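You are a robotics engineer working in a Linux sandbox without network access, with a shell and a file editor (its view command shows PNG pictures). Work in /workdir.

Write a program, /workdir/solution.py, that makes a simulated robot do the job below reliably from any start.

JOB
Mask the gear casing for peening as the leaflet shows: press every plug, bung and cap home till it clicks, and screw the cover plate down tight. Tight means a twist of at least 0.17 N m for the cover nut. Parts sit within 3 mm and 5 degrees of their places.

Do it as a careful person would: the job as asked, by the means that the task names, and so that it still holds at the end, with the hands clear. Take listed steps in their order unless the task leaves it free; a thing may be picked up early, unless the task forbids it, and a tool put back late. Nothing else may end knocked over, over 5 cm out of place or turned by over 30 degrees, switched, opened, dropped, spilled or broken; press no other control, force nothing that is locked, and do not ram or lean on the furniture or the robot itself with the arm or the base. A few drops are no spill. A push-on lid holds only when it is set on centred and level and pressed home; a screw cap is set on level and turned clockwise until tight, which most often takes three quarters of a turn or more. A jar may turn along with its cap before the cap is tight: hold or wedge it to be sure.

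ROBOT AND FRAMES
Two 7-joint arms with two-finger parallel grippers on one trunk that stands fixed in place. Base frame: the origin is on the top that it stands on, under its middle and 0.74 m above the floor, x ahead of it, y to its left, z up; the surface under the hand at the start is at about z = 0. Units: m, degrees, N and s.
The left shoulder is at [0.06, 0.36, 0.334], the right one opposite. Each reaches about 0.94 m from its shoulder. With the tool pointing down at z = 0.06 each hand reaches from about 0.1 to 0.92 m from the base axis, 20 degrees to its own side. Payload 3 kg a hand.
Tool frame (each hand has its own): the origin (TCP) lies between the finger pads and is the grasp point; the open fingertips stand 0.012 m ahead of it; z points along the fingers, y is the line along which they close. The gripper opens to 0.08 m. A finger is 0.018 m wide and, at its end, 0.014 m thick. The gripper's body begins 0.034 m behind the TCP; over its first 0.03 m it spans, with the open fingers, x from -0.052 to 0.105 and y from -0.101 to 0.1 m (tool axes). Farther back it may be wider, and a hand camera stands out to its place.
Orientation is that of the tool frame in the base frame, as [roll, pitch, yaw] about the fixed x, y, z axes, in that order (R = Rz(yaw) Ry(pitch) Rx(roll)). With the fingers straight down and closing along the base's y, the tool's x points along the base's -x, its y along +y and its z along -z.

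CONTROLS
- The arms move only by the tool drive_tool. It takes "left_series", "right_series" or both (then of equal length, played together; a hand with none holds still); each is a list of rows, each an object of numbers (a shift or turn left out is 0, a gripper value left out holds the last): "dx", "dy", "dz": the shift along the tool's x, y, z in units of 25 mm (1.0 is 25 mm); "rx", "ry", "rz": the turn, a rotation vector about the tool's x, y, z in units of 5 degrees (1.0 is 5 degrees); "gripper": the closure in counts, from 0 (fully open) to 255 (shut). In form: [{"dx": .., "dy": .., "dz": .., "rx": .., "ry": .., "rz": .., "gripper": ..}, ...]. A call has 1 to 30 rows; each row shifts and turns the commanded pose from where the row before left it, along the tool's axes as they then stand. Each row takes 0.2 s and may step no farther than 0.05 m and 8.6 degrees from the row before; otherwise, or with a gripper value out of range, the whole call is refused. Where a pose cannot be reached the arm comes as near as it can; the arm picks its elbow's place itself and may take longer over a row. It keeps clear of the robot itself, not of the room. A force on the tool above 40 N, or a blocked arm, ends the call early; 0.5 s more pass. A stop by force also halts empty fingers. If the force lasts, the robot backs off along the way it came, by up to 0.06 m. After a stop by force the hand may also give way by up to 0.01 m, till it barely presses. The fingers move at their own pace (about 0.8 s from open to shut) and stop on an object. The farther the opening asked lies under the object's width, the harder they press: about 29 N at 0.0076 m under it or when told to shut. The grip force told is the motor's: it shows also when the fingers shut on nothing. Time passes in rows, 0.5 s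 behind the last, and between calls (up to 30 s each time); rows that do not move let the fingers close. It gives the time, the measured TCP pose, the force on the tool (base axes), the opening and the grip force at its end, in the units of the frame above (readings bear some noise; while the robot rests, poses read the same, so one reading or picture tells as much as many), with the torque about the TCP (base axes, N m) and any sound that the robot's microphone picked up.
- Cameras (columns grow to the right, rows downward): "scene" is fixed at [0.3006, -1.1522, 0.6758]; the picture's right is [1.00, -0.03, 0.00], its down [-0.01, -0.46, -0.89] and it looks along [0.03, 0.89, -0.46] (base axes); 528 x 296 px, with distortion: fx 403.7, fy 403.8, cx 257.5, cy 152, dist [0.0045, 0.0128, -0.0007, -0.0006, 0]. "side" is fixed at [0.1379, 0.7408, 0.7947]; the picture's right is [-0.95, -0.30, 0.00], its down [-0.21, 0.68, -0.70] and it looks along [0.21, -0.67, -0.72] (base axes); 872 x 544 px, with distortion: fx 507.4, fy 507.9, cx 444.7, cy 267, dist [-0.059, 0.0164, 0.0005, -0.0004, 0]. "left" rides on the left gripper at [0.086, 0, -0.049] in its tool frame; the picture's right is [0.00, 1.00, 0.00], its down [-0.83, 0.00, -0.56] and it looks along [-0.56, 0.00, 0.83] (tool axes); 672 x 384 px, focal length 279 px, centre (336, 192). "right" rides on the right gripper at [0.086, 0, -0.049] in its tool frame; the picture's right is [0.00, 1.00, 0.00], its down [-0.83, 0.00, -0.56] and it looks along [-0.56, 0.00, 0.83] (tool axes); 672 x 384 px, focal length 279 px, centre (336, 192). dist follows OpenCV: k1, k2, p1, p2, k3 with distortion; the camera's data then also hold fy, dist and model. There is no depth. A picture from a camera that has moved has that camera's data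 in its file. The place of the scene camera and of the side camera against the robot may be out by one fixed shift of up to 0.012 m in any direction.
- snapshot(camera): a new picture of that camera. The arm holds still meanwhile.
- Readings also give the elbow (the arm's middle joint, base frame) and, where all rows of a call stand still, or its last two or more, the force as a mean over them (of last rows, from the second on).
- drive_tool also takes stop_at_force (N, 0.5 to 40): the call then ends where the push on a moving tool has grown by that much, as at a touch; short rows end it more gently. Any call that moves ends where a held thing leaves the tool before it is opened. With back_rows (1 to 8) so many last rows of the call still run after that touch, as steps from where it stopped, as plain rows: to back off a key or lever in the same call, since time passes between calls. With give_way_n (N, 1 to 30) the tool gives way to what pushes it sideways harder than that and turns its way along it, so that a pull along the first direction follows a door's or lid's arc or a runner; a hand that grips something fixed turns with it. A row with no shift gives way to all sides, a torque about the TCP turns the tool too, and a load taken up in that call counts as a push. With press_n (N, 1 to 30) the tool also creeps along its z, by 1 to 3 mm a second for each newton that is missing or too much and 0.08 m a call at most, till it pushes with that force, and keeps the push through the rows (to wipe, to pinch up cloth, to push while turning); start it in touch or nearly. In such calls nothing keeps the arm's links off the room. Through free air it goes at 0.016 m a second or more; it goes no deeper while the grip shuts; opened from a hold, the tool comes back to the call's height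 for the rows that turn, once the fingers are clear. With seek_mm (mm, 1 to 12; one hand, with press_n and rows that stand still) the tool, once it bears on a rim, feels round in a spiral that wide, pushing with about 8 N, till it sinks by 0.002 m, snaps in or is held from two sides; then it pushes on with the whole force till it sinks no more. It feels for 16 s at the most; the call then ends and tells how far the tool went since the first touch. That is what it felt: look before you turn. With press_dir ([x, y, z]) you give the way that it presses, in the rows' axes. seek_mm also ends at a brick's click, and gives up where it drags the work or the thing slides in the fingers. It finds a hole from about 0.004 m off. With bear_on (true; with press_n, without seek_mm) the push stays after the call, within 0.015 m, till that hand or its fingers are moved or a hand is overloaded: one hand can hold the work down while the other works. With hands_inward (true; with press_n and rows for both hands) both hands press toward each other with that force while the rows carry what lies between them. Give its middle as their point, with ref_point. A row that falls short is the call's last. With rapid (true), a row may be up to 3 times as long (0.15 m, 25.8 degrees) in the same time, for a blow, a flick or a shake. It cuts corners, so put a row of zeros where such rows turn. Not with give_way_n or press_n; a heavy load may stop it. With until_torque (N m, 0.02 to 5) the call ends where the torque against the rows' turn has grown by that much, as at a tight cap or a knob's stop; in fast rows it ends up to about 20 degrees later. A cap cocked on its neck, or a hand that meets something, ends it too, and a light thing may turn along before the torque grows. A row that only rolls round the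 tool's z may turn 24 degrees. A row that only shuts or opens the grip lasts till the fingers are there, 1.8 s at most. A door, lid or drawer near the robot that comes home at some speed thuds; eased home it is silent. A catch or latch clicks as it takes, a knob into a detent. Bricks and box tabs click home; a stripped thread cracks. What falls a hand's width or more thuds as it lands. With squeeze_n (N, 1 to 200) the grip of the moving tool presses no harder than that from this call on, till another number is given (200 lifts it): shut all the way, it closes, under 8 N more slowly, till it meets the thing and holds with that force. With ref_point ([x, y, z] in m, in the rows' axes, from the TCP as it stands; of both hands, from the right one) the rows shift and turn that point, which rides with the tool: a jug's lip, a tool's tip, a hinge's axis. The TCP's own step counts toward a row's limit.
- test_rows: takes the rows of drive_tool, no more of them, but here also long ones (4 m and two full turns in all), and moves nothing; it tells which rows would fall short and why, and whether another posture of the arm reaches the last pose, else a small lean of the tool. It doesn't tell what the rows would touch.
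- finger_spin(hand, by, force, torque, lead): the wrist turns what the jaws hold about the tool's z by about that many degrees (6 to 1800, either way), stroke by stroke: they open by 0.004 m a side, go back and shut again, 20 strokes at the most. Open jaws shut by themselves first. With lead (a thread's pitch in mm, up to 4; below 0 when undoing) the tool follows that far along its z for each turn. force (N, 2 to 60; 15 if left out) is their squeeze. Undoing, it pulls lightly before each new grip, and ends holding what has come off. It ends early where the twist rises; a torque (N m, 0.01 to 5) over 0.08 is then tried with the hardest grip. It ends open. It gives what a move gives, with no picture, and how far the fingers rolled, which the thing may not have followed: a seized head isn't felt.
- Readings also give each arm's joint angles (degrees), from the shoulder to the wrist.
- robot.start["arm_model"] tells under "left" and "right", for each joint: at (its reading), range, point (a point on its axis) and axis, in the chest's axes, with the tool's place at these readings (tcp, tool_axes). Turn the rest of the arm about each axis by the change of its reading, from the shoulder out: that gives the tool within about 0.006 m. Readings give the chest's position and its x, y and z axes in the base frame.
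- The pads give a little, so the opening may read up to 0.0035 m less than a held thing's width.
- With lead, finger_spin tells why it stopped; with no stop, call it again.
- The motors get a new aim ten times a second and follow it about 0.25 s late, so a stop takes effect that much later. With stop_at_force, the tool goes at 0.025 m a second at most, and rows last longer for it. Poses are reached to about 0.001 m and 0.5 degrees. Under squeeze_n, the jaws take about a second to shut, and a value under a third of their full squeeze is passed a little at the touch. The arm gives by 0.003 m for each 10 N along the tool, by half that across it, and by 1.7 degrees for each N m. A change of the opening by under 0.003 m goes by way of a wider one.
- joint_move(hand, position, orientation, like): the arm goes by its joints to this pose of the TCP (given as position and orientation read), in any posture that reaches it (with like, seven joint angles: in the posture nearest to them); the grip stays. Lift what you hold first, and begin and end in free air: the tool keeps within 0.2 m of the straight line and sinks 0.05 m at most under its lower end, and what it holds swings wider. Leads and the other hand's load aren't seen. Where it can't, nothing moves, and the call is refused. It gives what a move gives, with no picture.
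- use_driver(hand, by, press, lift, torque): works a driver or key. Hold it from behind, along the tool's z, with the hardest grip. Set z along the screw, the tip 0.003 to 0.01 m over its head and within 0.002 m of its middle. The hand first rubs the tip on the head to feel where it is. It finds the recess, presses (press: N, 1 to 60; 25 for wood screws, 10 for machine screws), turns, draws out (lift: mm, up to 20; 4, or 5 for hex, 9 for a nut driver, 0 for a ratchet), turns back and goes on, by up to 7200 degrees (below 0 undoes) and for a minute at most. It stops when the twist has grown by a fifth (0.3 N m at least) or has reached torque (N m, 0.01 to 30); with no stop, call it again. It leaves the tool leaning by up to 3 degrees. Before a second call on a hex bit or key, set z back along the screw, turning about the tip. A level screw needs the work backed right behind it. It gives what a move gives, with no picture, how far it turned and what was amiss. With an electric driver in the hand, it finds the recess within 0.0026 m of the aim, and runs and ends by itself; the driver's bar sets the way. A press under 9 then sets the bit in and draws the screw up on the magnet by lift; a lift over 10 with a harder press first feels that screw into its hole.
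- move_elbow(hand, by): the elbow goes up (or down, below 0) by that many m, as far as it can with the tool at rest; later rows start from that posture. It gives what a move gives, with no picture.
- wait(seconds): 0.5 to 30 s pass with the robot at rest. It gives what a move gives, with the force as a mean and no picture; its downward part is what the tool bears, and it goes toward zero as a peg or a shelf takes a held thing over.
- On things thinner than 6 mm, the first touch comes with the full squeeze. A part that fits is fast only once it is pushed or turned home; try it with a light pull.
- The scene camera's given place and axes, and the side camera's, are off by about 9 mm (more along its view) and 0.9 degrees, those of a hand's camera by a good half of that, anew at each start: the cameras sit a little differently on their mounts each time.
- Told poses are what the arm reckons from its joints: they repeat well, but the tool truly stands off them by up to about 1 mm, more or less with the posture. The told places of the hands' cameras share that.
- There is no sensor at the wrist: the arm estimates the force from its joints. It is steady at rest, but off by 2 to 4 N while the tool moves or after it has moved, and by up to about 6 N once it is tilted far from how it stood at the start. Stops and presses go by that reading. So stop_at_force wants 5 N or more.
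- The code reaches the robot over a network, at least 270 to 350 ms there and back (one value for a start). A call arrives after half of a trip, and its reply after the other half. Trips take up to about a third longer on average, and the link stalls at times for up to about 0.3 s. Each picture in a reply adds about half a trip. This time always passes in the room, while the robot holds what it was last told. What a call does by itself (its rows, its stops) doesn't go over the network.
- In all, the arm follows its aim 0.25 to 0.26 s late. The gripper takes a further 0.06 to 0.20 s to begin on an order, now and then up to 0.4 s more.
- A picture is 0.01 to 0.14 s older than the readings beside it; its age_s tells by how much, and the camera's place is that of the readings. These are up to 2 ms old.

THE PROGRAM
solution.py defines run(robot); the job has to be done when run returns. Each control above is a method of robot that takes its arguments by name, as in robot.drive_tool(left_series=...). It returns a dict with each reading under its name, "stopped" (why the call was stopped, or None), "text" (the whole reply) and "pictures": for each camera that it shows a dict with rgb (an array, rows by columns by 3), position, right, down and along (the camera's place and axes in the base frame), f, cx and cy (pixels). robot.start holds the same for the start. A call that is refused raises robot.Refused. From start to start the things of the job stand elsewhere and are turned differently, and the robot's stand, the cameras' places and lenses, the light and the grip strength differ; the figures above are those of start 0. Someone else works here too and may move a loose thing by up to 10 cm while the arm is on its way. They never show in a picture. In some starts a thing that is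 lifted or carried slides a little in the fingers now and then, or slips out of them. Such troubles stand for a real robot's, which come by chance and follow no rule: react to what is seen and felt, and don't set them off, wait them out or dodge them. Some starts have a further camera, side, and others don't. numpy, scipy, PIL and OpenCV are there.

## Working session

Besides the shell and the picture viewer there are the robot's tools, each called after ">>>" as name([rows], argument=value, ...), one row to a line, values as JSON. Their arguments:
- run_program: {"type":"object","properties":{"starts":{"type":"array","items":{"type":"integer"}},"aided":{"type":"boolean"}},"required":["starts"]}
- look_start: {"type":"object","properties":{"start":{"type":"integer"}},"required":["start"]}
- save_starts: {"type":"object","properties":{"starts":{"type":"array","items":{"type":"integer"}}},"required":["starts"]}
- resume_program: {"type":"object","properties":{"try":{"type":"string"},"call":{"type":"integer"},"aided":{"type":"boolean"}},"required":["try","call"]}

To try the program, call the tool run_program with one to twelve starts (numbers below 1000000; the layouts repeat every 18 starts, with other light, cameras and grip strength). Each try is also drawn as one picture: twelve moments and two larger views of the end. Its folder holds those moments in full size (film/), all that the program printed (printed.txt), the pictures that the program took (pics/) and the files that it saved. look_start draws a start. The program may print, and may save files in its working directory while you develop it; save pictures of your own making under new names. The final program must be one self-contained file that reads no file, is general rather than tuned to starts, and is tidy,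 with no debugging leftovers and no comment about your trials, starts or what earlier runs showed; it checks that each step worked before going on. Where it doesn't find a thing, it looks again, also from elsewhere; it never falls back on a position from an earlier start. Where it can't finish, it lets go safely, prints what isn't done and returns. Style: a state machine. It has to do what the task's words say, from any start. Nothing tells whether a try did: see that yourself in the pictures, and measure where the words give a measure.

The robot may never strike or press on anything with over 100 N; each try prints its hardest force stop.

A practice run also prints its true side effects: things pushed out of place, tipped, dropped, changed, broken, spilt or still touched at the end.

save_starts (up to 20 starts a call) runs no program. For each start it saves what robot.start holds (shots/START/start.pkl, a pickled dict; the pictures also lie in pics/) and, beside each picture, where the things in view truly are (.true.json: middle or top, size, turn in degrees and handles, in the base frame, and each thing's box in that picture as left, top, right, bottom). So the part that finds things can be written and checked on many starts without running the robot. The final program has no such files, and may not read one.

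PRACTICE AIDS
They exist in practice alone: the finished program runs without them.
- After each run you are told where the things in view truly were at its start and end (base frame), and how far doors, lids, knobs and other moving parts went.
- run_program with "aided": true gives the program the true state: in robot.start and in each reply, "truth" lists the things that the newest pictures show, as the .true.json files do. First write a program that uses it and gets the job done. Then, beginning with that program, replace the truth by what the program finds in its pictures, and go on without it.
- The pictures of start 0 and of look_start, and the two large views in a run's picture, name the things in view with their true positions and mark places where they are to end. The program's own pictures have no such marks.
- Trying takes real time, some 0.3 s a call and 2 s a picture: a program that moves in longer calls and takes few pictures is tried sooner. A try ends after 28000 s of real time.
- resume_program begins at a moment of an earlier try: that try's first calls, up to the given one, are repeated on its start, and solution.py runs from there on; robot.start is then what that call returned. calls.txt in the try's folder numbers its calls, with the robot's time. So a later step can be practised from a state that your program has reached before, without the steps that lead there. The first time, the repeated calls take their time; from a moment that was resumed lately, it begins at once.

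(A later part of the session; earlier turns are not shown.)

```bash
cd /workdir && cat src/a_geo.py src/b_arm.py src/c_things.py src/d_camera.py
```

```text
"""Masks a gear casing for peening, in the order of the leaflet.

The two hand cameras find the casing, the parts and what stands around them.
A planner picks hand, grip and posture for each part; a state machine then
fetches it, sets it on, drives it home and checks the result.

Lengths are in metres and angles in degrees, in the robot's base frame.
"""
from collections import Counter
from dataclasses import dataclass, field, replace
from enum import Enum, auto
from functools import cached_property, lru_cache, reduce
from itertools import combinations, product

import cv2
import numpy as np
from scipy.ndimage import distance_transform_edt, map_coordinates
from scipy.optimize import least_squares, minimize
from scipy.spatial.transform import Rotation

# --------------------------------------------------------------- geometry

MM = 0.001
UP = np.array([0.0, 0.0, 1.0])
HANDS = ("left", "right")
TOOL_DOWN = np.diag([-1.0, 1.0, -1.0])


def other_hand(hand):
    return HANDS[hand == "left"]


def turn(axis, degrees):
    """Rotation matrices about x, y or z (axis 0, 1, 2), for one angle or many."""
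    angle = np.radians(np.asarray(degrees, float))
    i, j = (axis + 1) % 3, (axis + 2) % 3
    rot = np.zeros(angle.shape + (3, 3))
    rot[..., axis, axis] = 1
    rot[..., i, i] = rot[..., j, j] = np.cos(angle)
    rot[..., j, i] = np.sin(angle)
    rot[..., i, j] = -np.sin(angle)
    return rot


def from_rotvec(vector):
    return cv2.Rodrigues(np.asarray(vector, float))[0]


def to_rotvec(rot):
    return Rotation.from_matrix(rot).as_rotvec()


def unit(vector):
    return vector / np.linalg.norm(vector, axis=-1, keepdims=True)


def angle_between(a, b):
    return float(np.degrees(np.arccos(np.clip(unit(a) @ unit(b), -1, 1))))


def wrap(degrees):
    return (degrees + 180) % 360 - 180


def heading(vector):
    return float(np.degrees(np.arctan2(vector[1], vector[0])))


def across(axis):
    """Two unit vectors at right angles to the axis and to each other."""
    x, y, z = axis
    first = unit(np.array([-y, x, 0.0]) if abs(z) < 0.7 else np.array([z, 0.0, -x]))
    a, b, c = first
    return first, np.array([y * c - z * b, z * a - x * c, x * b - y * a])


def pointing_down(yaw, tilt=0.0):
    """Tool axes with the fingers down; a positive tilt raises the camera."""
    return turn(2, yaw) @ TOOL_DOWN @ turn(1, tilt)


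@dataclass
class Pose:
    p: np.ndarray
    R: np.ndarray

    def place(self, points):
        return np.asarray(points) @ self.R.T + self.p

    def local(self, points):
        return (np.asarray(points) - self.p) @ self.R

    def shifted(self, shift):
        return Pose(self.p + shift, self.R)

    def then(self, other):
        return Pose(self.place(other.p), self.R @ other.R)

    def inverse(self):
        return Pose(-self.p @ self.R, self.R.T)


def leaned(pose, middle, axis):
    """A pose moved to that middle, with its z turned onto that axis by the shortest way."""
    normal = np.cross(pose.R[:, 2], axis)
    angle = np.radians(angle_between(pose.R[:, 2], axis))
    return Pose(np.array(middle), from_rotvec(normal * angle / (np.linalg.norm(normal) + 1e-12)) @ pose.R)


def turn_between(a, b):
    """The angle between two orientations, or between many and one."""
    return np.degrees(np.arccos(np.clip(((a * b).sum((-1, -2)) - 1) / 2, -1, 1)))


def flat_pose(x, y, yaw, z=0.0):
    return Pose(np.array([x, y, z], float), turn(2, yaw))


# ------------------------------------------------------------- kinematics

UPPER_ARM, FOREARM, ELBOW_OFFSET = 0.316, 0.384, 0.0825
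WRIST_TO_TCP = np.array([-0.088, 0.0, 0.207])
JOINT_AXES = (2, 1, 2, 1, 2, 1, 2)
# From each joint to the next one, with the right arm stretched upright.
JOINT_STEPS = np.array([[0, 0, 0], [0, 0, 0], [0, 0, 0], [ELBOW_OFFSET, 0, UPPER_ARM],
                        [-ELBOW_OFFSET, 0, FOREARM], [0, 0, 0], WRIST_TO_TCP])
# Balls that fill the right arm: joint (from 0) that carries it, x, y, z, radius in mm.
ARM_BALLS = np.array([
    [0, 0, 0, -165, 58], [0, 0, -10, -115, 58], [0, 0, -35, -60, 60], [0, 0, -68, 0, 62],
    [1, 0, 68, 0, 62], [1, 0, 35, 60, 60], [1, 0, 10, 115, 58], [1, 0, 0, 170, 58],
    [2, 0, 0, 220, 58], [2, 35, 28, 270, 56], [2, 82, 55, 316, 57],
    [3, 0, -55, 0, 57], [3, -45, -25, 45, 56], [3, -82, 0, 95, 58],
    [4, 0, 0, -240, 56], [4, 0, 35, -185, 46], [4, 0, 70, -130, 38], [4, 0, 82, -70, 40],
    [4, 0, 78, 0, 53], [4, 0, 35, 0, 52],
    [5, 0, 0, 0, 52], [5, -88, 0, -35, 47], [5, -88, 0, 20, 47],
    [6, 0, 0, -130, 46], [6, 0, 50, -122, 34],
    [6, 0, 0, -88, 36], [6, 0, 38, -85, 34], [6, 0, -38, -85, 34],
    [6, 0, 75, -82, 30], [6, 0, -75, -82, 30], [6, 0, 80, -55, 24], [6, 0, -80, -55, 24],
    [6, 0, 40, -55, 24], [6, 0, -40, -55, 24], [6, 0, 0, -55, 24],
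    [6, 88, 0, -52, 24], [6, 60, 0, -85, 18],
    [6, 0, 22, -20, 16], [6, 0, -22, -20, 16], [6, 0, 16, 0, 13], [6, 0, -16, 0, 13]])
BALL_JOINT = ARM_BALLS[:, 0]
BALL_RADIUS = ARM_BALLS[:, 4] * MM
# Balls that fill an arm's foot, from the point under the shoulder, and the camera mast.
FOOT_BALLS = MM * np.array([
    [0, 0, 15, 74], [0, 0, 65, 68], [0, 0, 115, 62], [-80, 0, 45, 72],
    [-35, 45, 10, 50], [-35, -45, 10, 50], [-100, 40, 10, 50], [-100, -40, 10, 50]])
MAST_BALLS = MM * np.array(
    [[0, 0, 25, 54], [45, 0, 92, 30], [0, 0, 85, 42], [-50, 0, 92, 32], [-90, 0, 92, 32]]
    + [[-0.22 * (z - 100), 0, z, 26] for z in range(130, 1000, 35)])


class Arm:
    """Forward and inverse kinematics of one arm; the left is the right one mirrored."""

    def __init__(self, hand, model, chest):
        self.side = 1.0 if hand == "left" else -1.0
        self.mirror = np.array([1.0, -self.side, 1.0])
        self.shoulder = np.array(model["point"][0]) + chest
        self.low, self.high = np.array(model["range"]).T
        self.foot = FOOT_BALLS + np.r_[self.shoulder[:2], 0, 0]

    def _frames(self, joints):
        rot = np.broadcast_to(np.eye(3), (len(joints), 3, 3))
        at = np.zeros((len(joints), 3))
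        for i, axis in enumerate(JOINT_AXES):
            if i < 6:
                at = at + rot @ JOINT_STEPS[i]
                rot = rot @ turn(axis, joints[:, i])
            else:
                at = at + rot @ WRIST_TO_TCP
                rot = rot @ turn(axis, joints[:, i])
            yield at, rot

    def tool(self, joints):
        *_, (at, rot) = self._frames(np.asarray(joints, float)[None])
        return Pose(at[0] * self.mirror + self.shoulder,
                    rot[0] * np.outer(self.mirror, self.mirror))

    def balls(self, joints):
        """Centres of the arm's balls for each row of joint angles."""
        centres = [at[:, None] + (rot @ (ARM_BALLS[BALL_JOINT == i, 1:4].T * MM)).transpose(0, 2, 1)
                   for i, (at, rot) in enumerate(self._frames(np.atleast_2d(joints)))]
        return np.concatenate(centres, axis=1) * self.mirror + self.shoulder

    def postures(self, pose, step=3.0):
        """Postures that reach the pose, by last joint and branch, and their margin to the stops.

        The margin is negative where a posture doesn't exist.
        """
        q7 = np.tile(np.arange(self.low[6] + 2, self.high[6] - 1, step), 2)
        link6 = (pose.R * np.outer(self.mirror, self.mirror)) @ turn(2, -q7)
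        wrist = (pose.p - self.shoulder) * self.mirror - link6 @ WRIST_TO_TCP
        upper, fore = JOINT_STEPS[3], JOINT_STEPS[4]
        bend = ((wrist ** 2).sum(1) - upper @ upper - fore @ fore) / (
            2 * np.linalg.norm(upper) * np.linalg.norm(fore))
        q4 = angle_between(upper, fore) + np.degrees(np.arccos(np.clip(bend, -1, 1)))
        in4 = turn(1, -q4) @ upper + fore
        x, y, z = np.einsum("nij,ni->jn", link6, wrist)
        spread = in4[:, 2] / np.hypot(x, z)
        branch = np.repeat([1, -1], len(q7) // 2)
        q6 = branch * np.arccos(np.clip(spread, -1, 1)) - np.arctan2(x, z)
        q5 = wrap(np.degrees(np.arctan2(0, in4[:, 0])
                             - np.arctan2(y, x * np.cos(q6) + z * np.sin(q6))))
        q6 = wrap(np.degrees(q6) - 70) + 70
        link3 = link6 @ turn(1, -q6) @ turn(2, -q5) @ turn(1, -q4)
        q1 = np.degrees(np.arctan2(link3[:, 1, 2], link3[:, 0, 2]))
        q2 = np.degrees(np.arccos(np.clip(link3[:, 2, 2], -1, 1)))
        q3 = np.degrees(np.arctan2(link3[:, 2, 1], -link3[:, 2, 0]))
        joints = np.vstack([np.c_[q1, q2, q3, q4, q5, q6, q7],
                            np.c_[wrap(q1 + 180), -q2, wrap(q3 + 180), q4, q5, q6, q7]])
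        margin = np.minimum(joints - self.low, self.high - joints).min(1)
        margin[np.tile((abs(bend) > 1) | (abs(spread) > 1), 2)] = -1
        return joints, margin


# A finger from its tip up: z, half of its breadth, and its inner and outer face from the pad.
FINGER_SHAPE = MM * np.array([[12, 9, 0, 14.5], [-12, 10, 0, 18], [-18, 11, 0, 27], [-44, 12, 12, 48]])
# The rest of the hand as boxes: its body, the block behind it, the camera and its bracket.
HAND_BOXES = MM * np.array([
    [[-21, -103, -70], [21, 103, -37]], [[-30, -103, -103], [30, 103, -70]], [[-53, -18, -88], [-21, 18, -43]],
    [[72, -15, -90], [108, 15, -46]], [[30, -6, -105], [72, 6, -72]]])


# ----------------------------------------------------- parts and casing

@dataclass(frozen=True, eq=False)
class Kind:
    """A kind of part. Its own frame has z along its axis, from the end that goes in first."""
    name: str
    colour: str
    rings: np.ndarray      # from, to and radius of the cylinders that make it up
    entry: float           # height of its lower end when it first meets its seat
    seated: float          # the same when it is home
    lying: tuple = ()      # tilts at which it may be found lying; it can be laid down at the first

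    @property
    def length(self):
        return self.rings[-1, 1]

    @property
    def radius(self):
        return self.rings[:, 2].max()

    @property
    def handle(self):
        """The cylinder that is gripped."""
        return self.rings[np.argmax(self.rings[:, 1] - self.rings[:, 0])]

    @property
    def width(self):
        return 2 * self.handle[2]


def kind_in_mm(name, colour, rings, entry, seated, lying=()):
    return Kind(name, colour, np.array(rings) * MM, entry * MM, seated * MM, lying)


PLATE_HALF = np.array([23, 51, 5]) * MM
PLATE = kind_in_mm("cover plate", "black", [[0, 10, 23]], 82, 62)
NUT = kind_in_mm("cover nut", "gold", [[0, 3.3, 6], [3.3, 14.8, 12.2]], 82, 72, (90,))
SMALL_BUNG = kind_in_mm("small bung", "orange", [[0, 10, 13.5], [10, 13.6, 20], [13.6, 32, 9.1], [32, 33, 8]],
                        62, 52, (57, 120))
LARGE_BUNG = kind_in_mm("large bung", "green", [[0, 10, 19.6], [10, 13.6, 26], [13.6, 32, 9.1], [32, 33, 8]],
                        62, 52, (57, 132))
WIDE_PLUG = kind_in_mm("wide plug", "blue", [[0, 3, 6.1], [3, 10, 7.1], [10, 13.6, 11.5], [13.6, 33, 8]],
                       62, 52, (101, 65))
STUD_CAP = kind_in_mm("stud cap", "gold", [[0, 20.5, 7.5], [20.5, 22, 6]], 74, 56, (90,))
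SMALL_PLUG = kind_in_mm("small plug", "red", [[0, 3, 2.6], [3, 10, 3.7], [10, 13.6, 8], [13.6, 32, 6], [32, 33, 5]],
                        62, 52, (96, 62))

# The leaflet's steps in order, with the places in the casing's frame (mm) and each hole's radius.
LEAFLET = [
    (PLATE, [(0, -92.5)], 0),
    (NUT, [(-34.5, -92.5), (34.5, -92.5)], 0),
    (SMALL_BUNG, [(0, -13)], 14.75),
    (LARGE_BUNG, [(0, 67)], 20.7),
    (WIDE_PLUG, [(-23, 127), (23, 127)], 7.1),
    (STUD_CAP, [(-70.3, -36.4), (70.3, -36.4), (-70.3, 73.4), (70.3, 73.4)], 0),
    (SMALL_PLUG, [(-73, -127), (73, -127), (-74, 21), (74, 21), (-72, 127), (72, 127)], 3.85)]
KINDS = [kind for kind, _, _ in LEAFLET]
HOLE_EDGE_Z, WINDOW_Z = 60.4 * MM, 61.6 * MM
WINDOW_HALF = np.array([21.7, 12.7]) * MM


@dataclass(eq=False)
class Seat:
    """A place on the casing where one part belongs."""
    kind: Kind
    at: np.ndarray
    hole: float
    filled: bool = False
    done: bool = False

    def outline(self):
        """Points on the edge of the dark opening here, and the way outward from each."""
        if self.kind is PLATE:
            ways = np.repeat([[1, 0, 0], [-1, 0, 0], [0, 1, 0], [0, -1, 0]], 6, axis=0)
            along = ways[:, [1, 0, 2]] * np.tile(np.linspace(-0.65, 0.65, 6), 4)[:, None]
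            return (ways + along) * np.r_[WINDOW_HALF, 0] + np.r_[self.at[:2], WINDOW_Z], ways
        count = 0 if not self.hole else 16 if self.hole < 10 * MM else 28
        ways = turn(2, np.arange(count) * 360 / max(count, 1))[:, :, 0]
        return ways * self.hole + np.r_[self.at[:2], HOLE_EDGE_Z], ways


def make_seats():
    return [Seat(kind, np.array([x * MM, y * MM, kind.seated]), hole * MM)
            for kind, places, hole in LEAFLET for x, y in places]


def block(half_x, half_y, top, x=0, y=0):
    """An upright block from sizes in mm, as its outline and the height of its top."""
    corners = np.array([[1, 1, 0], [-1, 1, 0], [-1, -1, 0], [1, -1, 0]]) * [half_x, half_y, 0]
    return (corners + [x, y, 0]) * MM, top * MM


def post(radius, top, x=0, y=0):
    return (turn(2, np.arange(0, 360, 20))[:, :, 0] * radius + [x, y, 0]) * MM, top * MM


def places_of(kind):
    return LEAFLET[KINDS.index(kind)][1]


CASING_SHAPE = (
    [block(109, 164, 10), block(100, 153, 19), block(91, 144, 52), block(51, 22, 62, 0, -92.5),
     block(12, 165, 31), post(22, 62, *places_of(SMALL_BUNG)[0]), post(28, 62, *places_of(LARGE_BUNG)[0])]
    + [post(7, 16, x, y) for x in (-99, 99) for y in (-153, 153)]
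    + [post(3, 82, *place) for place in places_of(NUT)]
    + [post(13, 62, *place) for place in places_of(WIDE_PLUG)]
    + [post(*size, *place) for place in places_of(STUD_CAP) for size in ((9.5, 56), (4, 74))]
    + [post(9.5, 62, *place) for place in places_of(SMALL_PLUG)])
TRAY_SHAPE = ([block(124, 114, 4)] + [block(2.5, 114, 9.5, x, 0) for x in (-122, 122)]
              + [block(124, 2.5, 9.5, 0, y) for y in (-112, 112)])
RACK_SHAPE = ([block(74.5, 71.5, 12)] + [post(8, 22, x, y) for x in (-48.5, -2) for y in (-46, 0, 46)]
              + [post(11.5, 22, 48, y) for y in (-29, 29)])
# What the hand has to keep off of the robot itself: an arm's foot, and the foot of the camera mast.
FOOT_SHAPE = [post(100, 155)]
MAST_SHAPE = [post(53, 56), block(86, 27, 106, -15), post(30, 900, -10)]
# The leaflet leans back from its lower edge, which lies along the y of its frame.
STAND_SHAPE = [block(100 - x / 2, 212, min(12 + 1.75 * x, 275), 100 + x / 2) for x in range(0, 160, 2)]


# ---------------------------------------------------------------- cameras

BENCH = np.array([[0.0, -0.80], [0.80, 0.95]])   # corners of the area that is searched
MAT_COLOUR = np.array([0.70, 1.0, 0.94])
# Hue from and to, and least saturation, once the picture is balanced on the mat.
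COLOURS = {"red": (-15, 15, 0.45), "orange": (15, 31, 0.48), "gold": (31, 72, 0.40),
           "green": (95, 143, 0.36), "blue": (200, 240, 0.48)}
CELL = 2 * MM
BENCH_SHAPE = tuple(np.round((BENCH[1] - BENCH[0]) / CELL).astype(int))


def cell_to_xy(cell):
< truncated lines 356-373 >
...ound each pixel."""
    weight = weight.astype(np.float32).reshape(weight.shape + (1,) * (image.ndim - 2))
    total = cv2.GaussianBlur(weight, (0, 0), blur).reshape(weight.shape)
    return cv2.GaussianBlur(image * weight, (0, 0), blur) / (total + 1e-6)


def without_specks(mask):
    """The mask with its small holes filled."""
    _, labels, stats, _ = cv2.connectedComponentsWithStats((~mask).astype(np.uint8), connectivity=4)
    return mask | (stats[:, cv2.CC_STAT_AREA] < 1200)[labels]


def axes_of(picture):
    return Rotation.from_matrix(np.array([picture["right"], picture["down"], picture["along"]]).T).as_matrix()


class Camera:
    """A hand camera; its mount in the tool frame is the told one until it is calibrated."""

    def __init__(self, hand, picture, tool):
        self.hand = hand
        self.told = self.mount = tool.inverse().then(Pose(np.array(picture["position"]), axes_of(picture)))
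        self.f = picture["f"]
        self.balance = np.ones(3)
        self.centre = np.array([picture["cx"], picture["cy"]]) - 0.5

    def project(self, tool, points):
        """Pixels and depths of points."""
        local = tool.then(self.mount).local(points)
        depth = local[..., 2]
        return local[..., :2] / np.maximum(depth, 1e-3)[..., None] * self.f + self.centre, depth


class View:
    """A picture of a hand camera, with the hand's pose and opening and the balls that fill the robot."""

    def __init__(self, camera, tool, opening, rgb, robot):
        self.camera, self.tool, self.opening, self.rgb, self.robot = camera, tool, opening, rgb, robot
        self.shade = np.log(cv2.GaussianBlur(rgb.mean(2, dtype=np.float32), (0, 0), 0.6) + 25)
        self.mat, self.masks = self._segment()
        self._covers, self._blinds, self._clear = {}, {}, (None, None)

    @property
    def clear(self):
        """A mask of where the robot is well out of the way."""
        if self._clear[0] is not self.camera.mount:
            self._clear = self.camera.mount, 1 - self.hidden(3 * MM)
        return self._clear[1]

    @cached_property
    def plate_shade(self):
        """Shades in which the mat counts as bright, so that the plate is dark on every ground."""
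        red, green, _ = cv2.split(cv2.GaussianBlur(self.rgb * np.float32(self.camera.balance), (0, 0), 0.7))
        return np.log(green + 2.5 * np.maximum(green - red, 0) + 25)

    def black(self):
        """A mask of what is colourless and darker than the mat."""
        green = cv2.GaussianBlur(self.rgb[..., 1], (0, 0), 1.0)
        level = np.median(green[self.mat]) if self.mat.mean() > 0.02 else 100
        return (green < 0.92 * level) & ~self.mat & ~np.any(list(self.masks.values()), axis=0)

    def _segment(self):
        """Masks of the mat and of each colour of part."""
        rgb = cv2.GaussianBlur(self.rgb.astype(np.float32), (0, 0), 0.6)
        red, green, blue = cv2.split(rgb)
        teal = (green > 1.2 * red) & (blue > 1.05 * red) & (green > 0.9 * blue) & (green > 40)
        if teal.mean() > 0.08:
            self.camera.balance = MAT_COLOUR / np.median(rgb[teal] / green[teal, None], axis=0)
        rgb *= self.camera.balance.astype(np.float32)
        hue, saturation, value = cv2.split(cv2.cvtColor(rgb / 255, cv2.COLOR_RGB2HSV))
        hue = (hue + 30) % 360 - 30
        hue[(self.rgb[..., 0] > 250) & (hue > 31) & (hue < 36)] = 30     # glare shifts orange
        saturation[(green > 230) & (hue > 45) & (saturation > 0.22)] = 1  # and pales brass
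        masks = {name: (hue >= low) & (hue < high) & (saturation > least) & (value * saturation > 0.06)
                 for name, (low, high, least) in COLOURS.items()}
        for name in ("orange", "gold"):                 # these also form fringes round other parts
            masks[name] &= grown(grown(masks[name], -1), 2)
        masks["gold"] = without_specks(masks["gold"])
        return (abs(hue - 168) < 22) & (saturation > 0.15) & (value > 0.08), masks

    def cover(self, colour):
        """How much of each pixel the colour covers, and the points of its outline."""
        if colour not in self._covers:
            mask, rgb = self.masks[colour], self.rgb.astype(np.float32)
            core, near = grown(mask, -1), grown(mask, 2)
            rgb -= 0.7 * rgb.mean(2, keepdims=True)
            back = mean_near(rgb, ~near + 1e-3 * ~mask, 2.0)
            step = mean_near(rgb, core + 0.05 * mask, 1.0) - back
            share = ((rgb - back) * step).sum(2) / ((step ** 2).sum(2) + 1e-3)
            share = np.where(core, 1, np.clip(share, 0, 1) * near).astype(np.float32)
            points = []
            for way, (a, b) in zip(np.eye(2), ((share[:, :-1], share[:, 1:]), (share[:-1], share[1:]))):
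                at = np.nonzero((a > 0.5) != (b > 0.5))
                points.append(np.c_[at[::-1]] + np.outer((0.5 - a[at]) / (b[at] - a[at]), way))
            self._covers[colour] = share.astype(np.float16), np.vstack(points)
        return self._covers[colour]

    def blind(self, colour, pixels):
        """Which of these pixels say nothing of a part of that colour."""
        if colour not in self._blinds:
            others = np.any([mask for name, mask in self.masks.items() if name != colour], axis=0)
            dark = grown(grown(self.rgb.max(2) < 24, -1), 2) & ~self.masks[colour]
            self._blinds[colour] = grown(others, 1) | dark | (self.hidden(MM) > 0)
        return map_coordinates(self._blinds[colour].view(np.uint8), pixels.T[::-1], order=0, cval=1) > 0

    @property
    def pose(self):
        return self.tool.then(self.camera.mount)

    def project(self, points):
        return self.camera.project(self.tool, points)

    def rays(self, pixels):
        flat = (np.asarray(pixels) - self.camera.centre) / self.camera.f
        return unit(np.concatenate([flat, np.ones(flat.shape[:-1] + (1,))], -1) @ self.pose.R.T)

    def hidden(self, spare):
        """A mask of where the hand's own fingers and the rest of the robot show."""
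        outlines = [self.tool.place([[x * (half + spare), side * (self.opening / 2 + y), z + spare]
                                     for z, half, inner, outer in piece
                                     for x in (-1, 1) for y in (inner - spare, outer + spare)])
                    for side in (-1, 1) for piece in zip(FINGER_SHAPE, FINGER_SHAPE[1:])]
        circle = turn(2, np.arange(0, 360, 30))[:, :2, 0]
        outlines += [ball[:3] + ball[3] * circle @ across(unit(ball[:3] - self.pose.p)) for ball in self.robot]
        mask = np.zeros(self.shade.shape, np.uint8)
        for pixels, depth in map(self.project, outlines):
            if depth.min() > 0.01:
                cv2.fillConvexPoly(mask, cv2.convexHull(np.round(pixels).astype(np.int32)), 1)
        return mask

    def hollow(self, point, radius):
        """How much darker than the gold round it the picture is at a point."""
        pixel, depth = self.project(point)
        size = 2 * int(1.2 * radius * self.camera.f / depth) + 3
        gold = self.shade * self.masks["gold"]
        dark = cv2.morphologyEx(gold, cv2.MORPH_BLACKHAT, cv2.getStructuringElement(cv2.MORPH_ELLIPSE, (size, size)))
        return cv2.getRectSubPix(dark * self.masks["gold"], (size // 2, size // 2), pixel.tolist()).max()

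    def from_above(self, image, z, outside=0.0):
        """An image of this view's size, redrawn on the bench's cells at that height."""
        cam, pose = self.camera, self.pose
        lens = np.array([[cam.f, 0, cam.centre[0]], [0, cam.f, cam.centre[1]], [0, 0, 1]])
        cells = np.c_[[0, CELL, 0], [CELL, 0, 0], np.r_[BENCH[0], z] - pose.p]
        warp = lens @ pose.R.T @ cells
        plan = cv2.warpPerspective(np.asarray(image, np.float32), warp, BENCH_SHAPE[::-1],
                                   flags=cv2.INTER_LINEAR | cv2.WARP_INVERSE_MAP, borderValue=outside)
        rows, columns = np.ogrid[:BENCH_SHAPE[0], :BENCH_SHAPE[1]]
        plan[warp[2, 0] * columns + warp[2, 1] * rows + warp[2, 2] < 0.02] = outside
        return plan

    def shows(self, points):
        """Which points lie in the picture, clear of the robot."""
        pixels, depth = self.project(points)
        return (map_coordinates(self.clear, pixels.T[::-1], order=0) > 0) & (depth > 0.02)

    def edges(self, points, ways, reach, shade):
        """Where the shade turns from dark to bright near these points, going along their ways.

        Gives which points have such an edge, its pixels and its normals.
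        """
        pixels, _ = self.project(points)
        tangent = unit(self.project(points + np.cross(UP, ways) * 0.1 * MM)[0] - pixels + 1e-9)
        normal = tangent[:, ::-1] * [-1, 1]
        normal *= np.sign(((self.project(points + ways * MM)[0] - pixels) * normal).sum(1))[:, None]
        steps = np.arange(-reach, reach + 0.01, 0.25)
        line = pixels[:, None] + normal[:, None] * steps[:, None]
        rise = np.gradient(map_coordinates(shade, line.T[::-1], order=1, mode="nearest").T, axis=1)
        best = rise.argmax(1)
        found = self.shows(points) & (best > 0) & (best < len(steps) - 1) & (rise.max(1) > 0.015)
        return found, line[np.arange(len(best)), best][found], normal[found]


# ------------------------------------------ finding the casing, calibration

def open_edges(seats):
    """Edge points of all openings that are still open, and their ways outward."""
    outlines = [seat.outline() for seat in seats if not seat.filled]
    return tuple(np.vstack(column) for column in zip(*outlines, np.zeros((2, 0, 3))))


def contrast_pattern(points, ways, inside=2 * MM, outside=3 * MM):
    """Points on both sides of an outline, and weights that answer to a dark inside."""
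    return (np.vstack([points - ways * inside, points + ways * outside]),
            np.repeat([-1.0, 1.0], len(points)) / len(points))


def search(maps, pattern, yaws, allowed=np.ones(BENCH_SHAPE, bool)):
    """The pose on the bench at which a pattern answers best in one of the maps, and how well."""
    points, weights = pattern
    half = int(np.linalg.norm(points[:, :2], axis=1).max() / CELL) + 2
    column, row, width, height = cv2.boundingRect(allowed.view(np.uint8))
    corner = np.maximum([row - half, column - half], 0)
    window = np.s_[corner[0]:row + height + half, corner[1]:column + width + half]
    best, found = -np.inf, None
    for yaw in yaws:
        kernel = np.zeros((2 * half + 1,) * 2, np.float32)
        cells = np.round(points @ turn(2, yaw).T / CELL).astype(int) + half
        np.add.at(kernel, (cells[:, 0], cells[:, 1]), weights)
        for plan in maps:
            scores = cv2.filter2D(plan[window], -1, kernel, borderType=cv2.BORDER_CONSTANT) * allowed[window]
            cell = np.unravel_index(scores.argmax(), scores.shape)
            if scores[cell] > best:
                best, found = float(scores[cell]), flat_pose(*cell_to_xy(corner + cell), yaw)
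    return found, best


def shade_map(view, z=HOLE_EDGE_Z, shade=None):
    """The view's shades on the bench's cells at that height; what it doesn't show is left even."""
    shown = view.from_above(view.clear, z)
    shade = view.from_above(view.shade if shade is None else shade, z)
    return np.clip(shade - mean_near(shade, shown, 8), -0.4, 0.4) * (shown > 0.99)


def seeming_casing(view, seats, near, turns=(0,)):
    """Where the casing seems to be for a camera that isn't calibrated, and how well it fits there."""
    pattern, options = contrast_pattern(*open_edges(seats)), []
    for rise in np.arange(-28, 29, 7) * MM:
        pose, score = search([shade_map(view, HOLE_EDGE_Z + rise)], pattern,
                             heading(near.R[:, 0]) + np.array(turns), within(near.p, 0.05))
        options.append((pose.shifted(UP * rise), score))
    return max(options, key=lambda option: option[1])


def find_casing(views, seats):
    """The casing's rough pose, or None. Its large openings give the guesses, and all of them the proof."""
    large = [seat for seat in seats if seat.kind is PLATE or seat.hole > 10 * MM]
    pattern = contrast_pattern(*open_edges(large), 6 * MM, 6 * MM)
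    guesses = sorted(((*search([shade_map(view)], pattern, range(-180, 180, 6)), view) for view in views),
                     key=lambda guess: -guess[1])
    pose, score = max((seeming_casing(view, seats, pose, range(-6, 7, 2)) for pose, _, view in guesses[:4]),
                      key=lambda option: option[1])
    return pose.shifted(-UP * pose.p[2]) if score > 0.22 else None


def casing_shift(view, seats, casing):
    """By how much the casing seems shifted in a close view; that takes up the arm's own error there."""
    points, ways = open_edges(seats)
    points, ways = casing.place(points), ways @ casing.R.T
    covered = grown(np.any(list(view.masks.values()), axis=0), 3).view(np.uint8)
    steep = unit(view.pose.p - points)[:, 2] > 0.62
    chosen = steep & (map_coordinates(covered, view.project(points)[0].T[::-1], order=0) == 0)
    points, ways, shift = points[chosen], ways[chosen], np.zeros(3)
    for reach in (5, 3, 2) if len(points) else ():
        found, pixels, normal = view.edges(points + shift, ways, reach, view.shade)

        def misfit(values):
            moved, _ = view.project(points[found] + np.r_[values, 0] * MM)
            return np.r_[((moved - pixels) * normal).sum(1), values]

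        shift[:2] = least_squares(misfit, shift[:2] / MM, loss="cauchy", f_scale=0.7).x * MM
    return shift


def calibrate(views, seats, casing):
    """Fits the cameras' mounts and the casing's pose to the edges of its openings.

    Gives the pose and the median misfit in pixels.
    """
    cameras = list({view.camera.hand: view.camera for view in views}.values())
    points, ways = open_edges(seats)
    guesses = {}
    for view in views:
        guess, score = seeming_casing(view, seats, casing)
        if score > 0.15:
            guesses[view] = guess

    def apply(values):
        for camera, change in zip(cameras, values[3:].reshape(-1, 6)):
            camera.mount = camera.told.then(
                Pose(change[:3] * MM, from_rotvec(np.radians(change[3:] / 10))))
        return flat_pose(values[0] * MM, values[1] * MM, values[2])

    def misfit(values, seen):
        placed = apply(values).place(points)
        return np.concatenate([((view.project(placed[found])[0] - pixels) * normal).sum(1)
                               for view, (found, pixels, normal) in seen.items()] + [values[3:] * 0.1])

    values = np.r_[casing.p[:2] / MM, heading(casing.R[:, 0]), np.zeros(6 * len(cameras))]
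    for reach in (5, 4, 3, 2, 2):
        seen = {view: view.edges(guess.place(points), ways @ guess.R.T, reach, view.shade)
                for view, guess in guesses.items()}
        fit = least_squares(misfit, values, args=(seen,), loss="soft_l1", f_scale=0.5, max_nfev=30)
        values = fit.x
        guesses = dict.fromkeys(guesses, apply(values))
    return apply(values), float(np.median(abs(fit.fun)))
```

```bash
cd /workdir && sed -n 10,36p src/d_camera.py; cat src/e_shapes.py
```

```text
CELL = 2 * MM
BENCH_SHAPE = tuple(np.round((BENCH[1] - BENCH[0]) / CELL).astype(int))


def cell_to_xy(cell):
    return BENCH[0] + np.asarray(cell) * CELL


def within(point, radius):
    """The bench's cells that lie so near to a point."""
    rows, columns = np.ogrid[:BENCH_SHAPE[0], :BENCH_SHAPE[1]]
    row, column = (point[:2] - BENCH[0]) / CELL
    return np.hypot(rows - row, columns - column) * CELL < radius


def grown(mask, pixels):
    """A mask widened by so many pixels, or narrowed by a number below 0."""
    disc = cv2.getStructuringElement(cv2.MORPH_ELLIPSE, (2 * abs(pixels) + 1,) * 2)
    return (cv2.dilate if pixels > 0 else cv2.erode)(mask.astype(np.uint8), disc) > 0


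def mean_near(image, weight, blur):
    """The weighted mean of an image round each pixel."""
    weight = weight.astype(np.float32).reshape(weight.shape + (1,) * (image.ndim - 2))
    total = cv2.GaussianBlur(weight, (0, 0), blur).reshape(weight.shape)
    return cv2.GaussianBlur(image * weight, (0, 0), blur) / (total + 1e-6)



# ------------------------------------------------ fitting parts to pictures

@dataclass
class Sight:
    """Rays that graze a part's outline, with how far each may be off and how much it counts."""
    eyes: np.ndarray
    rays: np.ndarray
    errors: np.ndarray
    weights: np.ndarray

    @staticmethod
    def of(view, pixels, point):
        """Each view counts as eight rays, however many it has."""
        pixels = pixels[::len(pixels) // 160 + 1]
        count, eye = len(pixels), view.pose.p
        error = 3.2 * MM * np.linalg.norm(point - eye)
        return Sight(np.tile(eye, (count, 1)), view.rays(pixels), np.full(count, error),
                     np.full(count, 8 / max(count, 30)))

    @staticmethod
    def joined(sights):
        return Sight(*(np.concatenate(column) for column in zip(*(vars(s).values() for s in sights))))

    def only(self, chosen):
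        return Sight(*(column[chosen] for column in vars(self).values()))


@dataclass(eq=False)
class Part:
    """A part, by the pose of its middle, and the sights that this pose rests on."""
    kind: Kind
    pose: Pose
    sights: list = field(default_factory=list)
    examined: bool = False   # it was looked at closely from two sides
    proof: float = 0.0       # how surely a cap's open end is where the pose has it

    @property
    def axis(self):
        return self.pose.R[:, 2]

    @property
    def tilt(self):
        return angle_between(self.axis, UP)

    def skin(self):
        return self.pose.place(skin_of(self.kind))

    def misses(self, view, pixels):
        rays = view.rays(pixels)
        return misses(self.kind, self.pose.p, self.axis, np.broadcast_to(view.pose.p, rays.shape), rays)


def pose_along(middle, axis):
    return Pose(np.array(middle), np.column_stack([*across(axis), axis]))


def box_skin(low, high, spacing):
    """Points on the faces of a box."""
    lines = [np.linspace(a, b, int(np.ceil((b - a) / spacing)) + 1) for a, b in zip(low, high)]
    points = np.stack(np.meshgrid(*lines), -1).reshape(-1, 3)
    return points[((points == low) | (points == high)).any(1)]


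@lru_cache
def skin_of(kind):
    """Points on a part's surface, from its middle."""
    if kind is PLATE:
        return box_skin(-PLATE_HALF, PLATE_HALF, MM)
    circles = [(radius, z) for low, high, radius in kind.rings
               for z in np.linspace(low, high, int((high - low) / MM) + 2)]
    circles += [(r, z) for low, high, radius in kind.rings
                for r in np.arange(MM / 2, radius, MM) for z in (low, high)]
    return np.vstack([turn(2, np.linspace(0, 360, int(7 * r / MM) + 2))[:, :, 0] * r
                      + [0, 0, z - kind.length / 2] for r, z in circles])


def lowest_of(kind, axes):
    """How far under its middle a round part reaches."""
    up = axes[..., 2:]
    ends = np.r_[kind.rings[:, 0], kind.rings[:, 1]] - kind.length / 2
    return (np.tile(kind.rings[:, 2], 2) * np.sqrt(np.maximum(1 - up ** 2, 0)) - ends * up).max(-1)


def misses(kind, middles, axes, eyes, rays):
    """By how much each ray misses a round part, for one pose or many; below 0 where it hits."""
    cos = axes @ rays.T
    sin = np.sqrt(np.maximum(1 - cos ** 2, 1e-10))
    side = abs(axes @ np.cross(rays, eyes).T - np.cross(middles, axes) @ rays.T) / sin + 1e-7
    along = (axes @ eyes.T - (axes * middles).sum(-1, keepdims=True)
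             - cos * ((eyes * rays).sum(1) - middles @ rays.T)) / sin
    nearest = np.inf
    for low, high, radius in kind.rings:
        minor = np.maximum(radius * abs(cos), MM)
        straight = np.maximum((high - low) / 2 * sin + radius * abs(cos) - minor, 0)
        beyond = np.maximum(abs(along - (low + high - kind.length) / 2 * sin) - straight, 0) / minor
        size = np.sqrt((side / radius) ** 2 + beyond ** 2)
        slope = np.sqrt((side / radius ** 2) ** 2 + (beyond / minor) ** 2)
        nearest = np.minimum(nearest, size * (size - 1) / slope)
    return nearest


def fit_round(kind, middles, axes, sight, prior, slack=(8, 6, 4, 3, 2, 1.5, 1.5, 1.5, 1.5)):
    """Moves each of several poses of a round part till its outline lies on the sight's rays.

    The prior gives further misfits for poses; slack is what counts as an outlier in each round.
    """
    for allowed in slack:
        first = unit(np.cross(axes, [0.31, 0.53, 0.79]))
        shifts, leans = np.zeros((2, 6) + axes.shape)
        shifts[1:4] = np.eye(3)[:, None] * MM
        leans[4:] = np.array([first, np.cross(axes, first)]) / 15
        moved = middles + 0.05 * shifts, unit(axes + 0.05 * leans)
        outline = misses(kind, *moved, sight.eyes, sight.rays) / sight.errors
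        beliefs = prior(*moved)
        weights = np.c_[sight.weights / (1 + (outline[0] / allowed) ** 2) ** 2,
                        1 / (1 + (beliefs[0] / 3) ** 2)]
        misfit = np.concatenate([outline, beliefs], -1)
        slopes = ((misfit[1:] - misfit[0]) / 0.05).transpose(1, 0, 2)
        weighted = slopes * weights[:, None]
        step = -np.linalg.solve(weighted @ slopes.transpose(0, 2, 1) + 0.02 * np.eye(5),
                                weighted @ misfit[0, :, :, None])[..., 0]
        step /= np.maximum(1, abs(step).max(1, keepdims=True) / 5)
        middles = middles + np.einsum("hk,khi->hi", step, shifts[1:])
        axes = unit(axes + np.einsum("hk,khi->hi", step, leans[1:]))
    return middles, axes


def squared(held, kind):
    """A part's pose in the tool frame once the pads have centred it and turned it square to them."""
    held = leaned(held, held.p * [1, 0, 1], unit(held.R[:, 2] * [1, 0, 1]))
    if kind is PLATE:
        width = np.array([0, np.sign(held.R[1, 0]), 0])
        held.R = np.column_stack([width, np.cross(held.R[:, 2], width), held.R[:, 2]])
    return held


def fit_held(kind, pose, tool, sight):
    """Fits a round part between the fingers; the pads keep it centred and square to them."""
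    def prior(middles, axes):
        return np.concatenate([(middles - pose.p) @ tool.R / (np.array([0.6, 0.2, 1.5]) * MM),
                               (axes - pose.R[:, 2]) @ tool.R / [0.04, 0.015, 0.04]], -1)

    middles, axes = fit_round(kind, pose.p[None], pose.R[None, :, 2], sight, prior,
                              (20, 16, 12, 8, 6, 4, 3, 2, 2))
    return leaned(pose, middles[0], axes[0])


def resting_axes(kind):
    """The ways in which a round part may rest: upright first."""
    lying = [turn(2, np.arange(0, 360, 45)) @ turn(1, tilt)[:, 2] for tilt in kind.lying]
    return np.vstack([UP, *lying, -UP])


def plate_edges(pose, eye):
    """Points on the plate's outline as it shows from there, and the ways outward."""
    ways = np.repeat([[1, 0, 0], [-1, 0, 0], [0, 1, 0], [0, -1, 0]], 12, axis=0)
    points = (ways + ways[:, [1, 0, 2]] * np.tile(np.linspace(-0.88, 0.88, 12), 4)[:, None]) * PLATE_HALF
    faces_eye = ((pose.local(eye) - points) * ways).sum(1) > 0
    points[:, 2] = np.where(faces_eye, -PLATE_HALF[2], PLATE_HALF[2])
    return points, ways


def fit_plate(views, pose, spread, reaches=(5, 3, 2)):
    """Fits the plate to its edges; spread is how far it may move, in mm and degrees about its axes.

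    Gives its pose and the share of its outline that was found there.
    """
    start, values = pose, np.zeros(6)

    def moved(change):
        return start.then(Pose(change[:3] * MM, from_rotvec(np.radians(change[3:]))))

    def misfit(change, seen):
        return np.concatenate([((view.project(moved(change).place(points))[0] - pixels) * normal).sum(1)
                               for view, points, pixels, normal in seen] + [change / spread])

    for reach in reaches:
        seen, shown = [], 0
        for view in views:
            points, ways = plate_edges(pose, view.pose.p)
            scale = view.camera.f * MM / np.linalg.norm(pose.p - view.pose.p)
            found, pixels, normal = view.edges(pose.place(points), ways @ pose.R.T,
                                               reach * max(scale, 0.8), view.plate_shade)
            seen.append((view, points[found], pixels, normal))
            shown += view.shows(pose.place(points)).sum()
        fit = least_squares(misfit, values, args=(seen,), loss="soft_l1", f_scale=0.5, max_nfev=20)
        values, pose = fit.x, moved(fit.x)
    return pose, (abs(fit.fun[:-6]) < 1.2).sum() / max(shown, 16)
```

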